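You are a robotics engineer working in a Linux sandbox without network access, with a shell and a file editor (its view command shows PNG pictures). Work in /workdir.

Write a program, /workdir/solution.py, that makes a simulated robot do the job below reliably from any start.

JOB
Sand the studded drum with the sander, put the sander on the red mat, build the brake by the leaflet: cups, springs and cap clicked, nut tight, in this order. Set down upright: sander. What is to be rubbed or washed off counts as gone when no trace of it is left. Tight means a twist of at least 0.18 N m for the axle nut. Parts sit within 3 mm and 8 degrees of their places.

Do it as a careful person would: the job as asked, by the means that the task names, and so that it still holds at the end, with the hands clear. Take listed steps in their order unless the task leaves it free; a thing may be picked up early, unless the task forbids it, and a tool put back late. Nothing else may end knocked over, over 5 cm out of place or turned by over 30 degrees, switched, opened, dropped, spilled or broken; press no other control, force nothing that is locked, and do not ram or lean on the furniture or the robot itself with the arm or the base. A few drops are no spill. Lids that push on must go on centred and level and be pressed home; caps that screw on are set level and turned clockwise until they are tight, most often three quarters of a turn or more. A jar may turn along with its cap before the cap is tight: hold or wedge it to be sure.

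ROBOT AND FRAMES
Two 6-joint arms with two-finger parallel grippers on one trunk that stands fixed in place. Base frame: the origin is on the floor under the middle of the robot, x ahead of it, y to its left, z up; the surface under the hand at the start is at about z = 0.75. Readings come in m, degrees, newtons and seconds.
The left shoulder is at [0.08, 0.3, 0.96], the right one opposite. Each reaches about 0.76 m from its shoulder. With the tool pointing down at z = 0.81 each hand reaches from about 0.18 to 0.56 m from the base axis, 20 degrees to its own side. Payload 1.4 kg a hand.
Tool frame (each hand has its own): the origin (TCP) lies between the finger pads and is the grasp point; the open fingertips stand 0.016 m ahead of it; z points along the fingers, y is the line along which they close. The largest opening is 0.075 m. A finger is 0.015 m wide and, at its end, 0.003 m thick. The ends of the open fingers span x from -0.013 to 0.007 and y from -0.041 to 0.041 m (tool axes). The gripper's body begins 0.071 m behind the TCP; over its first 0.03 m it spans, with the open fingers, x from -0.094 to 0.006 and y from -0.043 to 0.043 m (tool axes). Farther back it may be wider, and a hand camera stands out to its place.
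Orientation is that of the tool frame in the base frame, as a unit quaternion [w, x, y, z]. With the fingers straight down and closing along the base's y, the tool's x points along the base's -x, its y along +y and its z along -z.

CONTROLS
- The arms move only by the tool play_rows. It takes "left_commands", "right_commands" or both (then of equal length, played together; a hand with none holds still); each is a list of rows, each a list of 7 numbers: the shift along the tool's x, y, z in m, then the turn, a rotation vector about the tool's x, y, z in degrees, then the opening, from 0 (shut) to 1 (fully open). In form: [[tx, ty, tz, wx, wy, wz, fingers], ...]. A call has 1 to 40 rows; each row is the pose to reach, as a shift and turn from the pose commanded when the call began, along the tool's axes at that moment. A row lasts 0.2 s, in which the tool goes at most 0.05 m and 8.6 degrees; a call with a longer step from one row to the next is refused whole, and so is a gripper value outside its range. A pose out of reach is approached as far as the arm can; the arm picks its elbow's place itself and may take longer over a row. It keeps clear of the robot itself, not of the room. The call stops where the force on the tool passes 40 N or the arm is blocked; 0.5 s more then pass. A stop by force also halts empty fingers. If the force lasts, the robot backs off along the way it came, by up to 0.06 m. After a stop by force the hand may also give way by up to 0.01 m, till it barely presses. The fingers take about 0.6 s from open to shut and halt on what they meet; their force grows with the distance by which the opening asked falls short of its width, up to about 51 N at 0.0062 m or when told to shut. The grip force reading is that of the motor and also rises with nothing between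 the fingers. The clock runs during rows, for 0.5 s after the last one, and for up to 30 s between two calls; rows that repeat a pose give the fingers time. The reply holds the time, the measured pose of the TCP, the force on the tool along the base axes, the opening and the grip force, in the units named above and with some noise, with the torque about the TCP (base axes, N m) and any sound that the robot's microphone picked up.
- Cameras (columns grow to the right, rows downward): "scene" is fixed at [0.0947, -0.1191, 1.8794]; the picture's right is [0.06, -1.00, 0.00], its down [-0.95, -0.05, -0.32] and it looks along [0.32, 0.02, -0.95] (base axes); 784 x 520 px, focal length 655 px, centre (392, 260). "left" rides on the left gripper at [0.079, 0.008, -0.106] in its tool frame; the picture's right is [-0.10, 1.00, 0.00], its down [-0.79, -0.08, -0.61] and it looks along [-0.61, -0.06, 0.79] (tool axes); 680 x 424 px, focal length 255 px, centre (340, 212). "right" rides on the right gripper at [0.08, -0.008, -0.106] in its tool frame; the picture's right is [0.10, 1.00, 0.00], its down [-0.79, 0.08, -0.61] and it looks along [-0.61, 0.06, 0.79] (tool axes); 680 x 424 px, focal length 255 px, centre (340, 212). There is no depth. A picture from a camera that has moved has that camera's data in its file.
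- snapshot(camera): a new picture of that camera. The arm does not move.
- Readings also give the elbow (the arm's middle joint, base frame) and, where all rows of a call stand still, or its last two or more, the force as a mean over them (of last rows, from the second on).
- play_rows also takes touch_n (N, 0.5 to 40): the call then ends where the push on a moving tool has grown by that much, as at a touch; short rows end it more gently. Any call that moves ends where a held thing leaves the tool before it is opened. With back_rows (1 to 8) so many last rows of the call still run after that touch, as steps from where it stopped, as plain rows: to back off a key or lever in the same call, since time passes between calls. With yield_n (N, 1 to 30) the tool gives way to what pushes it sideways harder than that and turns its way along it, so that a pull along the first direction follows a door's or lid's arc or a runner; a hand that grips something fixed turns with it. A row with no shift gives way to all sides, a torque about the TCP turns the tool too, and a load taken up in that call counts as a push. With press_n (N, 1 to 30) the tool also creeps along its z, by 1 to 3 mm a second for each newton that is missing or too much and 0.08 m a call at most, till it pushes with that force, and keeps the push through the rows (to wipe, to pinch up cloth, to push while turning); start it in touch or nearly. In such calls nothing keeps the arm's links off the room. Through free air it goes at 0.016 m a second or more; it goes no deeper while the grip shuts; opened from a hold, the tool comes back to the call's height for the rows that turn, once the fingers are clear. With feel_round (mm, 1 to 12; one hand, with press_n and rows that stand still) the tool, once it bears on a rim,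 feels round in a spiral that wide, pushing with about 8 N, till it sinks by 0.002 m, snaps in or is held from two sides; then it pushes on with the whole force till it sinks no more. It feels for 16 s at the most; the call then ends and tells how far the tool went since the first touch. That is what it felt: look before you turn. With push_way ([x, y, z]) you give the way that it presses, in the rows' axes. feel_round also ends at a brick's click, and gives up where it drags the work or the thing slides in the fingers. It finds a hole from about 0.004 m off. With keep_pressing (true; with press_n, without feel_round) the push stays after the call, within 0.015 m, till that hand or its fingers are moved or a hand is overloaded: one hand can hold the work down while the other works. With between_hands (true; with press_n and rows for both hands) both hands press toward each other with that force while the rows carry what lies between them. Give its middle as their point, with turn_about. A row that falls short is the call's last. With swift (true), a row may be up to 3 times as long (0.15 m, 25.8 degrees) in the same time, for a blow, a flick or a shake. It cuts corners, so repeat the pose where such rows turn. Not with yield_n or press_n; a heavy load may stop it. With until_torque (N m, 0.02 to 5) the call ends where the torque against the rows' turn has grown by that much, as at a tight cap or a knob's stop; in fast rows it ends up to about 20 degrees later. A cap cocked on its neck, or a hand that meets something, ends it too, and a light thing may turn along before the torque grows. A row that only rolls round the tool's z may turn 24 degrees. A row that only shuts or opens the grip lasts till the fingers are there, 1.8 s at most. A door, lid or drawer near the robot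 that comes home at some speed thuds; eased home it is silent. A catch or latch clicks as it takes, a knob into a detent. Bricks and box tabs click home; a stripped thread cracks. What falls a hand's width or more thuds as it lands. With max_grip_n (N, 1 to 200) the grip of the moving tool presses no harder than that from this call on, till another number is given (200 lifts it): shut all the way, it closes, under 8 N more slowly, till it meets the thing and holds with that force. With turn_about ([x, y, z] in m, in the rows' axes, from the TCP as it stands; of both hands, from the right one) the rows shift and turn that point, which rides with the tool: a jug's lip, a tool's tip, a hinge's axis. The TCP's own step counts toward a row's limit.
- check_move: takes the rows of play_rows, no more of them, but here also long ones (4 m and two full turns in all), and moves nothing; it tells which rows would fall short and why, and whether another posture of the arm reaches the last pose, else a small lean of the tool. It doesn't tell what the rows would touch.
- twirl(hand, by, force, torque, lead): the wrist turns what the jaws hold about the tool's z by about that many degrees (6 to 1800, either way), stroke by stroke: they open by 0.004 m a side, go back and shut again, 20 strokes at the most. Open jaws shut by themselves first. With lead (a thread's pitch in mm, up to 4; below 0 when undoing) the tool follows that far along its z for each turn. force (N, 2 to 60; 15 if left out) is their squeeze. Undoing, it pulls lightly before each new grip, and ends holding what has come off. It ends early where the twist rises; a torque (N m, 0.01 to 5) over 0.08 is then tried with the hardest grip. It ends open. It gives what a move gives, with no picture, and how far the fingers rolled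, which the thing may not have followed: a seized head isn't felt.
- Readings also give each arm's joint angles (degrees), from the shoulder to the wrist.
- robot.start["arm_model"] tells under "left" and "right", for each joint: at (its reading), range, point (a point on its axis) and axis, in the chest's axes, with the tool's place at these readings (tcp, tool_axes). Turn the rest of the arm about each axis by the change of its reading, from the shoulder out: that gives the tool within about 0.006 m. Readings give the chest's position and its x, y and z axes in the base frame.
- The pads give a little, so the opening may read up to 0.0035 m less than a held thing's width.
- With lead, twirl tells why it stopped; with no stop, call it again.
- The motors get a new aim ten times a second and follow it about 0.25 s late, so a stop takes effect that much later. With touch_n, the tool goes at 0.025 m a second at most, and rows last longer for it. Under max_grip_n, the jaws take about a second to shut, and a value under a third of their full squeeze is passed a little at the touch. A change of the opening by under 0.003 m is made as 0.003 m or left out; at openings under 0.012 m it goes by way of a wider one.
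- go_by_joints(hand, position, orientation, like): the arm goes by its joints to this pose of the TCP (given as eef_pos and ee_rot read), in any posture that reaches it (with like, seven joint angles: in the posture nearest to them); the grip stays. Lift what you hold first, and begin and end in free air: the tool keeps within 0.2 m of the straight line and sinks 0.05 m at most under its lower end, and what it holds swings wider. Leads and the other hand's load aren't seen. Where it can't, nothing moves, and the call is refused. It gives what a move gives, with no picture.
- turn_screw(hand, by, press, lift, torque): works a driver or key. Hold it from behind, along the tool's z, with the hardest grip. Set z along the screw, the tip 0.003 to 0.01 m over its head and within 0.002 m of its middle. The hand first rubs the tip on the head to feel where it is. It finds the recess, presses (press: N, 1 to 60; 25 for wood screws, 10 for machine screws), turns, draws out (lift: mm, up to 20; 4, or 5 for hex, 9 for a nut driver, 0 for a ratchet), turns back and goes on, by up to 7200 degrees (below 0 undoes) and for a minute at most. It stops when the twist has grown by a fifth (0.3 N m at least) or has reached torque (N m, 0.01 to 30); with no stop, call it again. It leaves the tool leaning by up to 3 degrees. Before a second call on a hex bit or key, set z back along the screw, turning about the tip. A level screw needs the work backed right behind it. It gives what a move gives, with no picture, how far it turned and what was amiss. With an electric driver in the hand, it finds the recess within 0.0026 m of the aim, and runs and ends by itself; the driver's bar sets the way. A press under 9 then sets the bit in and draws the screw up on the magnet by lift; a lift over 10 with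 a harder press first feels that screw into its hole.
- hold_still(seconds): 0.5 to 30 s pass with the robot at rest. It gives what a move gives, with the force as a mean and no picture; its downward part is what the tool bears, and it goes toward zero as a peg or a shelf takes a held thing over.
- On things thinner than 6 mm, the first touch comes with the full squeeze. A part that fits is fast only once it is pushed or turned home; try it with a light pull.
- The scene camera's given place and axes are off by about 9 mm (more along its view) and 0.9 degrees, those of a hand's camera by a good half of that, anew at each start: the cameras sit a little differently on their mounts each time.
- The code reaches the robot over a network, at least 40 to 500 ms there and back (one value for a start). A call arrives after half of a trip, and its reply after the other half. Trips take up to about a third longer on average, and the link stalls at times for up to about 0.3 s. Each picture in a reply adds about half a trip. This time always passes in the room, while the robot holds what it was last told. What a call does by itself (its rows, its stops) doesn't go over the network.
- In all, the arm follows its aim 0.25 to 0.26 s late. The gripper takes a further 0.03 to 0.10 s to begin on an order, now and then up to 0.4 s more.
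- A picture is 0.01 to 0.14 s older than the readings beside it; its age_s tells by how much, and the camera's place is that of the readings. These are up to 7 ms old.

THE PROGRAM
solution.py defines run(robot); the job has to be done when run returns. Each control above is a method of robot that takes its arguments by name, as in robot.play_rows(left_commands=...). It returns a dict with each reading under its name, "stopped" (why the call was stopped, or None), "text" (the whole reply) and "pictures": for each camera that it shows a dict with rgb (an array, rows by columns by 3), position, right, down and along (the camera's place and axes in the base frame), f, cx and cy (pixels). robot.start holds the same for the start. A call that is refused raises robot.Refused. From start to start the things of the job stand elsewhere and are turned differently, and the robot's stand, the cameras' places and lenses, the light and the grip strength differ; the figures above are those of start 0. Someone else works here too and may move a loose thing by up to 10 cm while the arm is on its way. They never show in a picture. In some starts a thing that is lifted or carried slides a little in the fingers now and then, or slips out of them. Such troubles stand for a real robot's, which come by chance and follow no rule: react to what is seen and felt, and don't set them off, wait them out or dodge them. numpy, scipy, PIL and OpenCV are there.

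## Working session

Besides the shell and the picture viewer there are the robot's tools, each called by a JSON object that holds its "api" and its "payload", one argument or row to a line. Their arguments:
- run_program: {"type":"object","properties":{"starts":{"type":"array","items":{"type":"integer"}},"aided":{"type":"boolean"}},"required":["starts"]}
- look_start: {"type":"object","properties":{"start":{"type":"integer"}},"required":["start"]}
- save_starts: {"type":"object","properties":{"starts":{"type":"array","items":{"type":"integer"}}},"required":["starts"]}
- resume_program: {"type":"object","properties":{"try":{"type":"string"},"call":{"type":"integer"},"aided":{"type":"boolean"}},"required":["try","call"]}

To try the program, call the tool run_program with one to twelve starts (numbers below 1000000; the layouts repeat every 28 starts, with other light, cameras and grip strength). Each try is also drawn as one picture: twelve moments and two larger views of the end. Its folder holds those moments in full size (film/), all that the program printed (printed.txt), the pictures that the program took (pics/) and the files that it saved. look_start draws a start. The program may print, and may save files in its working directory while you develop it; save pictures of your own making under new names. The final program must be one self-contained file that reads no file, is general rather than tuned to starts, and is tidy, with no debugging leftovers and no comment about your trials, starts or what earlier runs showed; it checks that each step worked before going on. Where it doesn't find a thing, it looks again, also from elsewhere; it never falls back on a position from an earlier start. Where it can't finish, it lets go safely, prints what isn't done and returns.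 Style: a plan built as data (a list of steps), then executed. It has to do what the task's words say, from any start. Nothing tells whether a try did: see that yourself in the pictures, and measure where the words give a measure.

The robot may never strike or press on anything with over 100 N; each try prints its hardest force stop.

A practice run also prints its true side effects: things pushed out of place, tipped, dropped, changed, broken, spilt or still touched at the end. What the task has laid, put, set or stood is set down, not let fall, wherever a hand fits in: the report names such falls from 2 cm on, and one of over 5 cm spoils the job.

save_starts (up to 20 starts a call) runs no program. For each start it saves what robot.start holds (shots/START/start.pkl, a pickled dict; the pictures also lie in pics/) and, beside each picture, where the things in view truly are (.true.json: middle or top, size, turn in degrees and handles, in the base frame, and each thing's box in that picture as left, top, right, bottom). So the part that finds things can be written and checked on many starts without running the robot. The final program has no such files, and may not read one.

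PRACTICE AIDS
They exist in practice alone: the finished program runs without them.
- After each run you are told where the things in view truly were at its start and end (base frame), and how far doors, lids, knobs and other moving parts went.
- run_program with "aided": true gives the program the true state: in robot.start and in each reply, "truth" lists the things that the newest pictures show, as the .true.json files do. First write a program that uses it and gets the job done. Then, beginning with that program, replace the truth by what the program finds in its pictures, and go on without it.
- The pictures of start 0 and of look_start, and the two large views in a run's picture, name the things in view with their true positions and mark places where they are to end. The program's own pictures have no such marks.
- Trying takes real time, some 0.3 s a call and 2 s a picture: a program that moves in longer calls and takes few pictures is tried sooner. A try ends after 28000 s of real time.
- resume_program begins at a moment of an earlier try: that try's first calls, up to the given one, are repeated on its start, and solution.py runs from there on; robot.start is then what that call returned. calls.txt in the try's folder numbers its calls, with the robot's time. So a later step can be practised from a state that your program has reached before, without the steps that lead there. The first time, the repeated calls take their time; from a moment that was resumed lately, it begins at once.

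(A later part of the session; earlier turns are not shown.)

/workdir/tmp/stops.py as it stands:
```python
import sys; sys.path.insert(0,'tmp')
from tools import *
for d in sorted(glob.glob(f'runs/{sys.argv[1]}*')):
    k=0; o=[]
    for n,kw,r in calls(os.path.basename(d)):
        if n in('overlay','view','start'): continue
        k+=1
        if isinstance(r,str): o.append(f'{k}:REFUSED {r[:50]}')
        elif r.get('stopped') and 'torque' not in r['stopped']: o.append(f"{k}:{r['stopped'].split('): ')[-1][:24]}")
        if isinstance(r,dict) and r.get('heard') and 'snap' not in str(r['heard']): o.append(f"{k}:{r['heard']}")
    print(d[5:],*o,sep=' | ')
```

```bash
cd /workdir; python tmp/stops.py 067 | cut -c1-190 | awk '{k=$1" "substr($0,length($0)-60); c[k]++; if(c[k]<=2) print}' | head -50; grep -h "carry plan" runs/067_start3[0238]/log.txt runs/067_start43/log.txt | head -20; cat src/h_room.py
```

```text
067_start30 | 489:REFUSED row 15 steps farther than a row can; nothing moved | 926:REFUSED it found no way there; nothing moved | 929:REFUSED it found no way there; nothing moved | 932:REFUS
067_start32 | 516:the held thing left the 
067_start33 | 148:the force on the tool pa | 884:the arm was blocked (han
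067_start35 | 371:the arm was blocked (han | 410:the arm was blocked (han | 453:the arm was blocked (han | 468:the arm was blocked (han | 497:the arm was blocked (han | 516:the arm was block
067_start38 | 116:the force on the tool pa
067_start40 | 200:the held thing left the  | 624:REFUSED it found no way there; nothing moved | 625:the arm was blocked; the | 672:REFUSED it found no way there; nothing moved | 673:the arm 
067_start42
067_start43 | 616:REFUSED it found no way there; nothing moved | 619:REFUSED it found no way there; nothing moved | 622:REFUSED it found no way there; nothing moved | 624:REFUSED it found no
[866] carry plan 3.4 [ -20.  -260.     0.4] 40.9 [20  5] 40
[889] carry plan 4.2 [ -13.2 -258.6    0.6] 28.8 [20  5] 40
[961] carry plan 3.7 [ -25.1 -258.3   -0.1] 28.0 [20  5] 40
[1023] carry plan 3.4 [ -29.2 -252.4   -0.1] 29.1 [20  5] 40
[1084] carry plan 3.3 [ -42.6 -253.4   -0. ] 28.7 [20  5] 40
[1125] carry plan 3.3 [ -42.8 -253.    -0. ] 28.6 [20  5] 40
[1172] carry plan 3.3 [ -42.6 -253.5   -0. ] 28.8 [20  5] 40
[1244] carry plan 3.1 [ -64.8 -252.5   -0. ] 29.0 [20  5] 40
[1315] carry plan 3.2 [ -78.8 -248.8    0.2] 27.1 [20  5] 40
[1404] carry plan 3.2 [ -81.1 -240.4    0.1] 27.7 [20  5] 40
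[634] carry plan 5.3 [ -35.  -260.    -0.1] 52.0 [24 19] 40
[665] carry plan 4.5 [ -50.  -230.    -0.1] 50.0 [22 19] 50
[686] carry plan 4.5 [ -51.4 -234.9   -0.1] 47.2 [22 19] 50
[561] carry plan 5.3 [ -50.  -215.     0.1] 51.1 [22 18] 50
[599] carry plan 4.9 [ -50.  -215.     0.2] 52.5 [22 18] 50
[613] carry plan 5.4 [ -49.6 -216.6    0.4] 54.4 [22 18] 50
[784] carry plan 4.3 [ -35. -260.   -0.] 49.8 [22 17] 50
[811] carry plan 3.8 [ -35. -245.   -0.] 51.7 [22 17] 50
[825] carry plan 5.2 [ -34.4 -249.1   -0.1] 58.1 [22 17] 50
[542] carry plan 3.9 [ -50.  -215.    -0.2] 41.8 [20 16] 40
# ---------------------------------------------------------------------------------------------
# Room: what stands in the arms' way, and ways round it.
# ---------------------------------------------------------------------------------------------


def cloud(faces, spacing=3.0):
    """Points all over some triangles."""
    counts = np.ceil(np.linalg.norm(faces - np.roll(faces, 1, 1), axis=2).max(1) / spacing + 1e-6).astype(int)
    points = []
    for n in np.unique(counts):
        shares = np.array([(i, j, n - i - j) for i in range(n + 1) for j in range(n + 1 - i)]) / n
        points.append((shares @ faces[counts == n]).reshape(-1, 3))
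    points = np.concatenate(points)
    return points[np.unique(np.round(points / spacing * 1.2).astype(int), axis=0, return_index=True)[1]]


FINGER_CLOUDS = {s: np.r_[cloud(shape.faces[shape.faces[..., 2].min(1) > -4], 2.2), cloud(shape.faces, 7)]
                 for s, shape in FINGERS.items()}
FINGER_CORNERS = np.unique(FINGERS[1].faces.reshape(-1, 3), axis=0)
HAND_BALLS = np.array([(x, y, -86, 15) for x in np.linspace(-81, -7, 6) for y in np.linspace(-30, 30, 5)]
                      + [(x, y, -62, 9) for x in np.linspace(-72, -3, 6) for y in (-25, 25)]
                      + [(-44, y, z, 38) for y, z in ((-12, -115), (12, -115), (0, -140), (0, -166))]
                      + [(x, 0, -114, 14) for x in (10, 30, 50)] + [(84, y, -112, 24) for y in (-8, 8)], float)
ALL_ROUND = unit(cloud(prism(box(-1, 1, -1, 1), -1, 1, GREY).faces, 0.6))
ARM_RADIUS, WAY_MARGIN = 42.0, 18.0
PLATFORM = np.array([168.0, 132.0])   # x of the front edge and z of the top of the robot's own stand


def finger_points(opening):
    return np.concatenate([points + [0, s * opening / 2, 0] for s, points in FINGER_CLOUDS.items()])


def finger_height(poses, opening):
    """How high the fingers' lowest point is over the bench."""
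    up = poses[..., 2, :3].copy()
    up[..., 1] = -np.abs(up[..., 1])
    return (up @ FINGER_CORNERS.T).min(-1) + up[..., 1] * opening / 2 + poses[..., 2, 3]


def way_back(pose):
    """The way back from a pose of the tool: as upright as the jaws allow."""
    closing = pose[..., :3, 1]
    return unit(UP - closing * closing[..., 2:])


def backed(pose, distance):
    moved = pose.copy()
    moved[..., :3, 3] += way_back(pose) * distance
    return moved


def strain(joints):
    """The cost of a posture: near the arm's full stretch, near a joint's end, or far twisted."""
    room = np.minimum(joints - JOINT_RANGE[0], JOINT_RANGE[1] - joints)
    ends = (np.clip(1 - room / [20, 20, 35, 20, 20, 15], 0, 1) ** 2).sum(-1) * 3
    return np.nan_to_num(ends + np.abs(joints[..., 4] - 90) / 90 + np.abs(joints[..., 5]) / 150, nan=np.inf, posinf=np.inf)


class Room:
    """The obstacles for one hand, as points; load: points of what it holds, in the tool's frame."""

    def __init__(self, hand, points, load=np.zeros((0, 3))):
        self.side, self.load = hand.side, load
        self.unfoot, self.error = inv(hand.foot(hand.belief.mean)), hand.error(hand.belief.mean)
        self.tree = cKDTree(points, balanced_tree=False, compact_nodes=True)

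    def gap(self, points, radii=0.0, far=20.0):
        bound = far + np.max(radii)
        distances = self.tree.query(points, eps=0.05, distance_upper_bound=bound)[0]
        return (distances.clip(0, bound) - radii).min(-1, initial=far)

    def joints(self, poses):
        """The joint angles for poses; NaN where the arm cannot take them or the hand meets the robot or the bench."""
        joints = inverse(self.side, self.unfoot @ poses)
        both = np.stack([joints, joints - self.error])
        fits = np.asarray(((both > JOINT_RANGE[0] + 2) & (both < JOINT_RANGE[1] - 2)).all((0, -1)))
        centres, radii = apply(poses[fits], HAND_BALLS[:, :3]), HAND_BALLS[:, 3]
        stand = np.linalg.norm(np.maximum(centres[..., ::2] - PLATFORM, 0), axis=-1)
        foot = np.linalg.norm(np.maximum(centres - shoulder(self.side), [-np.inf, -np.inf, 0]), axis=-1) - 108
        fits[fits] = (np.minimum.reduce([stand, foot, centres[..., 2] + 8]) - radii).min(-1) > 3
        return np.where(fits[..., None], joints, np.nan)

    def arm_gap(self, poses, joints):
        elbow, wrist, swing = (link[..., :3, 3] for link in link_poses(self.side, joints)[2:5])
        centres = np.concatenate([np.linspace(elbow, wrist, 8), np.linspace(wrist, swing, 3)[1:]])
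        return np.minimum(self.gap(np.moveaxis(centres, 0, -2), ARM_RADIUS),
                          self.gap(apply(poses, HAND_BALLS[:, :3]), HAND_BALLS[:, 3]))

    def free(self, poses, opening):
        """The least free space round the arm, the fingers and the load, for each of some poses."""
        joints = self.joints(poses)
        points = apply(poses, np.r_[finger_points(opening)[::3], self.load])
        gaps = np.minimum.reduce([self.arm_gap(poses, np.nan_to_num(joints)), self.gap(points), points[..., 2].min(-1)])
        return np.where(np.isnan(joints).any(-1), -100.0, gaps)

    def bounds(self, poses, opening, rise=0.0):
        """What speaks against the tool's being at poses, and some way above them, as far as the arm and the bench go."""
        height = finger_height(poses, opening)
        costs, open_ones = np.full(height.shape, np.inf), (height > -0.6) & (poses[..., 2, 2] < -0.1)
        costs[open_ones] = strain(self.joints(poses[open_ones])) + np.clip(1 - height[open_ones] / 1.5, 0, None) / 2
        open_ones = costs < np.inf
        costs[open_ones] += np.where(np.isnan(self.joints(backed(poses[open_ones], 25))).any(-1), np.inf, 0)
        if rise:
            costs[open_ones] = np.maximum(costs[open_ones], strain(self.joints(shift(z=rise) @ poses[open_ones])))
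        return costs

    def crowding(self, pose, opening):
        """What speaks against a pose, and the way to it, for the things around."""
        arm = self.arm_gap(pose, self.joints(pose))
        if arm < 3:
            return np.inf
        fingers = self.gap(apply(np.stack([pose, backed(pose, 10)]), finger_points(opening)), far=6).min()
        return np.inf if fingers < 1.4 else 2 * max(1 - arm / 15, 0) + 2 * max(1 - fingers / 5, 0)

    def raised(self, pose, height, opening=None):
        """The pose at no less than a height, moved aside as far as the arm and, given an opening, the room need."""
        asides = np.r_[[[0, 0]], *(ring(radius, 8) for radius in (15, 35, 60, 100, 140))]
        outward = rz(heading(pose[:3, 3] - shoulder(self.side)))
        poses = np.repeat(pose[None], len(asides), 0)
        poses[:, :3, 3] += apply(outward, np.c_[asides, np.full(len(asides), max(height - pose[2, 3], 0))])
        costs = np.linalg.norm(asides, axis=1) + np.where(np.isnan(self.joints(poses)).any(1), np.inf, 0)
        near = np.argsort(costs, kind="stable")[:17]
        if opening is not None and costs[near[0]] < np.inf:
            costs[near] -= 4 * self.free(poses[near], opening)
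        return poses[near[costs[near].argmin()]] if costs[near[0]] < np.inf else pose

    def clear_of(self, pose, distance):
        """The pose drawn back from a grasp by a distance, or by as much of it as the arm can."""
        poses = np.array([backed(pose, share * distance) for share in (1, 0.85, 0.7, 0.5, 0.3, 0)])
        return poses[np.isnan(self.joints(poses)).any(1).argmin()]

    def stretch(self, first, second):
        """Poses between two, evenly spread in the joints."""
        ends = inverse(self.side, self.unfoot @ np.stack([first, second]))
        if np.isnan(ends).any():
            return second[None]
        count = int(max(row_count(first, second, 20), np.abs(ends[1] - ends[0]).max() / 5)) + 1
        return inv(self.unfoot) @ forward(self.side, np.linspace(*ends, count + 1)[1:])

    def way(self, start, goal, opening):
        """Poses that lead to a goal, as low as the room allows; None if there is no way."""
        ends = np.stack([start, goal])
        spaces = self.free(ends, opening)
        if spaces[1] < -5:
            return None
        best, least = None, -15.0
        for height in [None, *np.arange(ends[:, 2, 3].min() + 25, 380, 25)]:
            stops = [start, goal] if height is None else [start, *(self.raised(end, height, opening) for end in ends), goal]
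            poses = np.concatenate([self.stretch(*pair) for pair in itertools.pairwise(stops)])
            distances = np.linalg.norm(poses[:, None, :3, 3] - ends[:, :3, 3], axis=2)
            needed = np.where(spaces > -100, spaces - 3 + 0.25 * distances, np.where(distances < 30, -100, WAY_MARGIN))
            gaps = self.free(poses, opening)
            spare = (gaps - needed.min(1).clip(None, WAY_MARGIN)).min()
            if spare >= 0:
                return poses
            if spare > least + 1 and gaps.min() > min(spaces.min() - 2, 3):
                best, least = poses, spare
        LOG("NARROW", least, spaces)
        return best
```

```bash
cd /workdir; ls; wc -l src/*.py; ls tries 2>/dev/null | tail -12; cat tmp/b; cat tmp/e | head -40
```

```text
pics
runs
shots
solution.py
src
start0
tmp
   130 src/a_base.py
   137 src/b_shape.py
   144 src/c_fit.py
    71 src/d_kin.py
    41 src/dev0.py
    25 src/dev1.py
   139 src/e_belief.py
    66 src/f_parts.py
   302 src/g_hand.py
   159 src/h_room.py
   144 src/i_kinds.py
   152 src/j_cell.py
   151 src/k_route.py
   344 src/l_moves.py
   104 src/m_sand.py
   276 src/n_drum.py
    79 src/o_nut.py
   192 src/p_find.py
   198 src/q_survey.py
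   256 src/r_job.py
  3110 total
#!/bin/bash
# tmp/b upto [run n]...
cd /workdir; U=$1; shift; R=""; while [ -n "$2" ]; do R="$R('$1',$2),"; shift; shift; done; echo "UPTO=$U; RESUME=[$R]" > tmp/par.py; tmp/build.sh tmp/run17.py tmp/par.py; python tmp/final.py tmp/fin.py; python tmp/lint.py tmp/fin.py
#!/bin/bash
cd /workdir; export OMP_NUM_THREADS=1; (echo "import sys; sys.path.insert(0,'/workdir/tmp')"; echo "from ed import *"; cat) | python -
```

```bash
cd /workdir; cat src/n_drum.py
```

```text
# ---------------------------------------------------------------------------------------------
# The drum is too heavy for one hand. It is slid to where both reach it and carried by two studs.
# ---------------------------------------------------------------------------------------------

STUD_GRASPS = np.array([rz(45) @ shift(STUD) @ rz(180 + skew) @ pinch(68.5, pitch, 12)
                        for skew in (0, -10, 10, -20, 20) for pitch in (42, 48, 54, 61, 66)])
STUD_COSTS = np.repeat([0, 0.05, 0.05, 0.2, 0.2], 5)
BOTH_GRASPS = spins(2)[:, None] @ STUD_GRASPS
CARRY_HEIGHT, DRUM_RADIUS, BORE_FOOT, STUD_GRIP = SPINDLE_TOP + 16, 94.0, 41.0, 76.0
MOVABLE = (NUT, BEARING, CAP)
PAYLOAD, TRIM_RANGE = 13.7, np.array([10, 10, 0, 4, 4, 0])


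def carry_plan(cell, drum, places, costs):
    """The best of some places to lift the drum from, with each hand's grasp and the pose to seat it in."""
    rooms = [cell.room(hand, [drum]) for hand in cell.hands]
    seats = cell.plate.pose @ shift(z=DRUM_FOOT) @ spins(36)

    def strains(poses):
        high = poses.copy()
        high[:, 2, 3] = CARRY_HEIGHT
        return np.stack([strain(room.joints(np.stack([poses, high])[:, :, None] @ grasps)).max(0) + STUD_COSTS
                         for room, grasps in zip(rooms, BOTH_GRASPS)], 1)

    picks, ends = strains(places), strains(seats)
    bounds, checked = costs + picks.min(2).sum(1), np.zeros(len(places), bool)
    while bounds.min() < np.inf:
        k = bounds.argmin()
        for room, grasps, own in zip(rooms, BOTH_GRASPS, picks[k]) if not checked[k] else ():
            tools = places[k] @ grasps
            gaps = np.minimum(room.free(tools, 20), room.free(backed(tools, 45), 20))
            own += np.where(gaps > 6, np.clip(1 - gaps / 20, 0, 1), np.inf)
        both = picks[k] + ends
        turned = np.abs(wrap(angle_of(*seats[:, :2, 0].T) - heading(places[k, :3, 0]))) / 200
        totals = both.min(2).sum(1) + turned
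        if checked[k]:
            LOG("carry plan", bounds[k], apply(inv(cell.plate.pose), places[k, :3, 3]), heading(places[k, :3, 0]), both[totals.argmin()].argmin(1), totals.argmin() * 10)
            return places[k], BOTH_GRASPS[[0, 1], both[totals.argmin()].argmin(1)], seats[totals.argmin()]
        bounds[k], checked[k] = costs[k] + totals.min(), True
    return None


def path_gaps(drum, goals, points):
    """How near some points come to the drum on its straight way to each of some spots."""
    ways, points = goals - drum.pose[:2, 3], points - drum.pose[:2, 3]
    shares = np.clip(ways @ points.T / np.maximum(np.square(ways).sum(1, keepdims=True), 1), 0, 1)
    return np.linalg.norm(points - shares[..., None] * ways[:, None], axis=2).min(1) - DRUM_RADIUS


def in_the_way(cell, drum, goals):
    return {thing: path_gaps(drum, goals, apply(thing.pose, thing.kind.points[::len(thing.kind.points) // 400 + 1])[:, :2])
            for thing in cell.things if thing is not drum and not thing.holder}


def lifting_place(cell, drum):
    """Where to slide the drum to; small things that lie in the way count against a spot."""
    spots = apply(cell.plate.pose, np.mgrid[-170:41:15, -260:-99:15, 0:1].reshape(3, -1).T)[:, :2]
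    costs = np.linalg.norm(spots - drum.pose[:2, 3], axis=1) / 400
    for thing, gaps in in_the_way(cell, drum, spots).items():
        costs += np.where(gaps > min(10, gaps.max() - 2), np.clip(1 - gaps / 25, 0, 1) / 2, 1.5 if thing.kind in MOVABLE else np.inf)
    spots, costs = spots[costs < np.inf], costs[costs < np.inf]
    turns = np.arange(-45, 315, 10)
    places = np.array([shift(*spot) @ rz(heading(drum.pose[:3, 0]) + turns) for spot in spots]).reshape(-1, 4, 4)
    plan = carry_plan(cell, drum, places, np.add.outer(costs, np.abs(wrap(turns, 90)) / 90).ravel())
    if plan is None:
        raise Failed("there is no place where both hands can lift the drum")
    return plan[0] @ rz(-90 * round(heading((inv(drum.pose) @ plan[0])[:3, 0]) / 90))


def slide_drum(cell, drum, goal):
    """Draws the drum along the bench by its hub."""
    pairs = [(hand, grasp) for hand in cell.hands for grasp in DRUM.grasps]
    holds = Holds({hand: cell.room(hand, [drum]) for hand in cell.hands}, pairs, np.stack([drum.pose, goal])[:, None] @ DRUM.turns,
                  DRUM.spare, [grasp.cost for _, grasp in pairs])
    for turned, pair in zip(*np.unravel_index(holds.costs.sum(0).argsort(None)[:80], holds.costs.shape[1:])):
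        hand, grasp = pairs[pair]
        if holds.costs[:, turned, pair].sum() < np.inf and holds.rooms[hand].free(holds.places[:, turned] @ grasp.pose, 70).min() > 6:
            break
    else:
        raise Failed("no hand can slide the drum")
    goal = goal @ DRUM.turns[turned]
    grip(cell, drum, Leg(hand, grasp, drum.pose @ DRUM.turns[turned], goal, True))
    force, hand.bears = 6.0, GRIP_POINT
    for _ in range(40):
        before, rest = drum.pose, pose_step(inv(drum.pose) @ goal) * [1, 1, 0, 0, 0, 1]
        distance = np.linalg.norm(rest[:2])
        LOG("slide", force, rest, hand.force, TT(drum))
        if distance < 6 and abs(rest[5]) < 5:
            break
        level = shift(*before[:2, 3]) @ rz(heading(before[:3, 0]))
        hand.push = force * level[:3, :3] @ rest[:3] / max(distance, 8)
        step = step_pose(np.r_[rest[:3] * min(1, 15 / distance), 0, 0, np.clip(rest[5], -10, 10)])
        if hand.jump(hand.lead([hand.joints_for(tool_for(hand, level @ step))])[0]):
            break
        moved = np.linalg.norm(pose_step(inv(before) @ drum.pose))
        force = min(force + np.clip((8 - moved) / 5, -1, 1), 13)
    hand.push = np.zeros(3)
    hand.jump(hand.joints.copy())
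    let_go(hand, DRUM.spare)
    drum.put(shift(*drum.pose[:2, 3]) @ rz(heading(drum.pose[:3, 0])), RESTING)
    cell.back_off(hand, 50)
    if not cell.look(hand, [drum], 16):
        raise Lost(drum)


class Yoke:
    """Both hands as one holder of the drum."""

    def __init__(self, cell, drum):
        self.cell, self.drum, self.hands, self.trim = cell, drum, cell.hands, np.zeros(6)
        self.place, self.holds = drum.pose, [inv(drum.pose) @ hand.pose for hand in cell.hands]

    def frame(self, x):
        poses, motions = zip(*(hand.frame(x) for hand in self.hands))
        points = [apply(pose, GRIP_POINT) for pose in poses]
        moves = [motion[:3].T + np.cross(np.radians(motion[3:].T), point) for motion, point in zip(motions, points)]
        middle, span = (points[0] + points[1]) / 2, points[0] - points[1]
        axis, up = unit(span), unit(np.cross(span, poses[1][:3, 1] - poses[0][:3, 1]))
        pose = shift(*middle)
        pose[:3, :3] = np.c_[axis, np.cross(up, axis), up]
        spin = (np.degrees(np.cross(span, moves[0] - moves[1])) / (span @ span)
                + np.outer(axis @ (motions[0][3:] + motions[1][3:]), axis) / 2)
        return pose, np.c_[(moves[0] + moves[1]) / 2 - np.cross(np.radians(spin), middle), spin].T

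    def step(self, goal, calm=True):
        """The hands, in turn, take the aims that bring the drum to a pose; calm: it is left to come to rest."""
        middle = shift(*apply(goal, [0, 0, STUD_GRIP]))
        command, now = middle @ step_pose(self.trim) @ inv(middle) @ goal, self.drum.pose
        for hand, hold in zip(self.hands, self.holds):
            way, target = hand.joints_for(goal @ hold) - hand.joints_for(now @ hold), hand.joints_for(command @ hold)
            hand.ahead = np.clip(0.4 * hand.ahead + 2 * way, -FRICTION, FRICTION)
            trouble = hand.jump(target + hand.ahead - hand.burden(target) / STIFFNESS)
            self.cell.other(hand).read(hand.reply)
            if trouble or hand.opening < STUD_WIDTH / 2:
                raise Lost(self.drum)
        if calm:
            reply = self.cell.robot.hold_still(seconds=0.5)
            for hand in self.hands:
                hand.read(reply)
        LOG("y", *[p.round(1) for p in [pose_step(inv(self.cell.plate.pose) @ x) for x in (goal, self.drum.pose)]], *[(round(float(h.weight), 1), h.force.round().astype(int).tolist(), int(h.joints[2])) for h in self.hands], TT(self.drum))

    def learn(self, goal, gain=0.5):
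        """Corrects the hands' shares of the weight, and the trim, by how far the drum hangs from a pose."""
        middle, pose = shift(*apply(goal, [0, 0, STUD_GRIP])), self.drum.pose
        miss = pose_step(inv(middle) @ goal @ inv(pose) @ middle)
        self.trim = np.clip(self.trim + gain * miss * [1, 1, 0, 1, 1, 0], -TRIM_RANGE, TRIM_RANGE)
        for hand, hold in zip(self.hands, self.holds):
            low = apply(goal @ hold, GRIP_POINT)[2] - apply(pose @ hold, GRIP_POINT)[2]
            hand.weight = min(hand.weight + np.clip(0.08 * gain * low, -1.5, 1.5), PAYLOAD)

    def go(self, goal, pace=25.0):
        start = self.drum.pose
        count = int(np.ceil(row_count(start, goal, pace)))
        for k in range(1, count + 1):
            pose = between(start, goal, k / count)
            self.step(pose, k == count)
            self.learn(pose, 0.25)

    def settle(self, goal, tolerance, tries):
        """Tolerances: sideways at the drum's bore, in height, and of its tilt. Tells whether they were met."""
        for attempt in range(tries + 1):
            miss = pose_step(inv(goal @ shift(z=BORE_FOOT)) @ self.drum.pose @ shift(z=BORE_FOOT))
            met = np.less([np.hypot(*miss[:2]), abs(miss[2]), np.hypot(*miss[3:5])], tolerance).all()
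            if met or attempt == tries:
                return met
            self.learn(goal)
            self.step(goal)

    def look(self):
        self.drum.loosen([0.3, 0.3, 0.3, 0.3, 0.5, 0.3])
        for camera in *self.hands, self.cell.watcher:
            self.cell.look(camera, [self.drum])

    def bear(self, weights):
        """Takes up the drum's weight, or gives it over to what is under the drum."""
        pose = self.drum.pose
        for weight in weights:
            for hand in self.hands:
                hand.weight, hand.push = weight, np.zeros(3)
            self.step(pose, False)


class Lowering(Insertion):
    """The insertion of the drum, which hangs in the yoke."""

    taps, capture = 45, 1.8

    def at(self, height, aside=(0, 0)):
        return self.cell.plate.pose @ shift(*aside, height) @ self.goal

    def look(self):
        self.hand.look()

    def hover(self, height, aside, tolerance, tries):
        self.hand.settle(self.at(height, aside), (*tolerance, 1.0), tries)

    def approach(self):
        yoke, top = self.hand, CARRY_HEIGHT - DRUM_FOOT
        yoke.go(shift(z=CARRY_HEIGHT - self.thing.pose[2, 3]) @ self.thing.pose)
        yoke.settle(shift(z=CARRY_HEIGHT - self.thing.pose[2, 3]) @ self.thing.pose, (10, 6, 3), 4)
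        yoke.go(self.at(top))
        for height, tolerance in ((top, 5), (top - 42, 3), (self.seat.entry + 18, 1.5)):
            yoke.go(self.at(height))
            self.look()
            self.hover(height, (0, 0), (tolerance, 4), 6)
        return np.eye(2) / 3

    def tap(self, aside, look):
        """Once the drum has met the spacer, it is rubbed about on it."""
        if self.off[2] > self.seat.entry + 3:
            return super().tap(aside, look)
        for _ in range(2):
            self.hand.learn(self.at(self.off[2], aside))
            while not self.well_in and self.sink(aside, step=5) > 1.5:
                pass

    def rise(self, height, aside):
        for hand in self.cell.hands:
            hand.push = np.zeros(3)
        self.hand.step(self.at(height, aside))

    def sink(self, aside, force=3.0, step=8.0):
        before = self.off[2]
        for hand in self.cell.hands:
            hand.push = -(force - 2) / 2 * UP
        self.hand.step(self.at(max(before - step, -2), aside))
        return before - self.off[2]

    def withdraw(self):
        """Takes the drum back to where it stood."""
        yoke = self.hand
        self.rise(self.off[2], self.off[:2])
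        for pose in (self.at(CARRY_HEIGHT - DRUM_FOOT), shift(z=CARRY_HEIGHT) @ yoke.place, shift(z=15) @ yoke.place):
            yoke.go(pose)
        yoke.go(shift(z=-2) @ yoke.place, 6)
        yoke.bear((7, 3, 0))


def take_drum(cell, drum, place, grasps):
    drum.base = drum.base @ inv(drum.pose) @ place
    for hand, grasp in zip(cell.hands, grasps):
        cell.travel(hand, backed(drum.pose @ grasp, 45), 40)
        if not cell.look(hand, [drum], 24):
            raise Lost(drum)
        hand.go(backed(drum.pose @ grasp, 30), 12, STUD_WIDTH + 10)
        cell.look(hand, [drum])
        beside = drum.pose @ shift(*4 * unit(apply(grasp, GRIP_POINT)[:2])) @ grasp   # clear of the hub
        hand.settle(backed(beside, 24), GRIP_POINT, (1.5, 3), 4)
        hand.go(beside, 6)
        if hand.settle(drum.pose @ grasp, GRIP_POINT, (1.5, 1.2)) > 4:
            raise Lost(drum)
        hand.play([hand.aim], 0)
        LOG("stud", pose_step(inv(drum.pose @ grasp) @ hand.pose), hand.opening)
        hand.stays, hand.bears = True, GRIP_POINT
        if not -5 < hand.opening - STUD_WIDTH < 3:
            raise Lost(drum)
    yoke = Yoke(cell, drum)
    cell.hands[0].read(cell.hands[1].reply)
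    drum.put(inv(yoke.frame(cell.belief.mean)[0]) @ drum.pose, [1, 1, 1, 0.5, 1, 1], yoke)
    yoke.look()
    return yoke


def leave_drum(cell, drum, pose, holder, sigma):
    """The hands let go of the studs and draw back."""
    hands = [hand for hand in cell.hands if hand.stays]
    for hand in hands:
        hand.weight, hand.push, hand.stays = 0.0, np.zeros(3), False
        hand.jump(hand.joints.copy())
    for hand in hands:
        hand.play([hand.aim], STUD_WIDTH + 10)
    drum.put(pose, sigma, holder)
    for hand in hands:
        cell.back_off(hand, 45)
```

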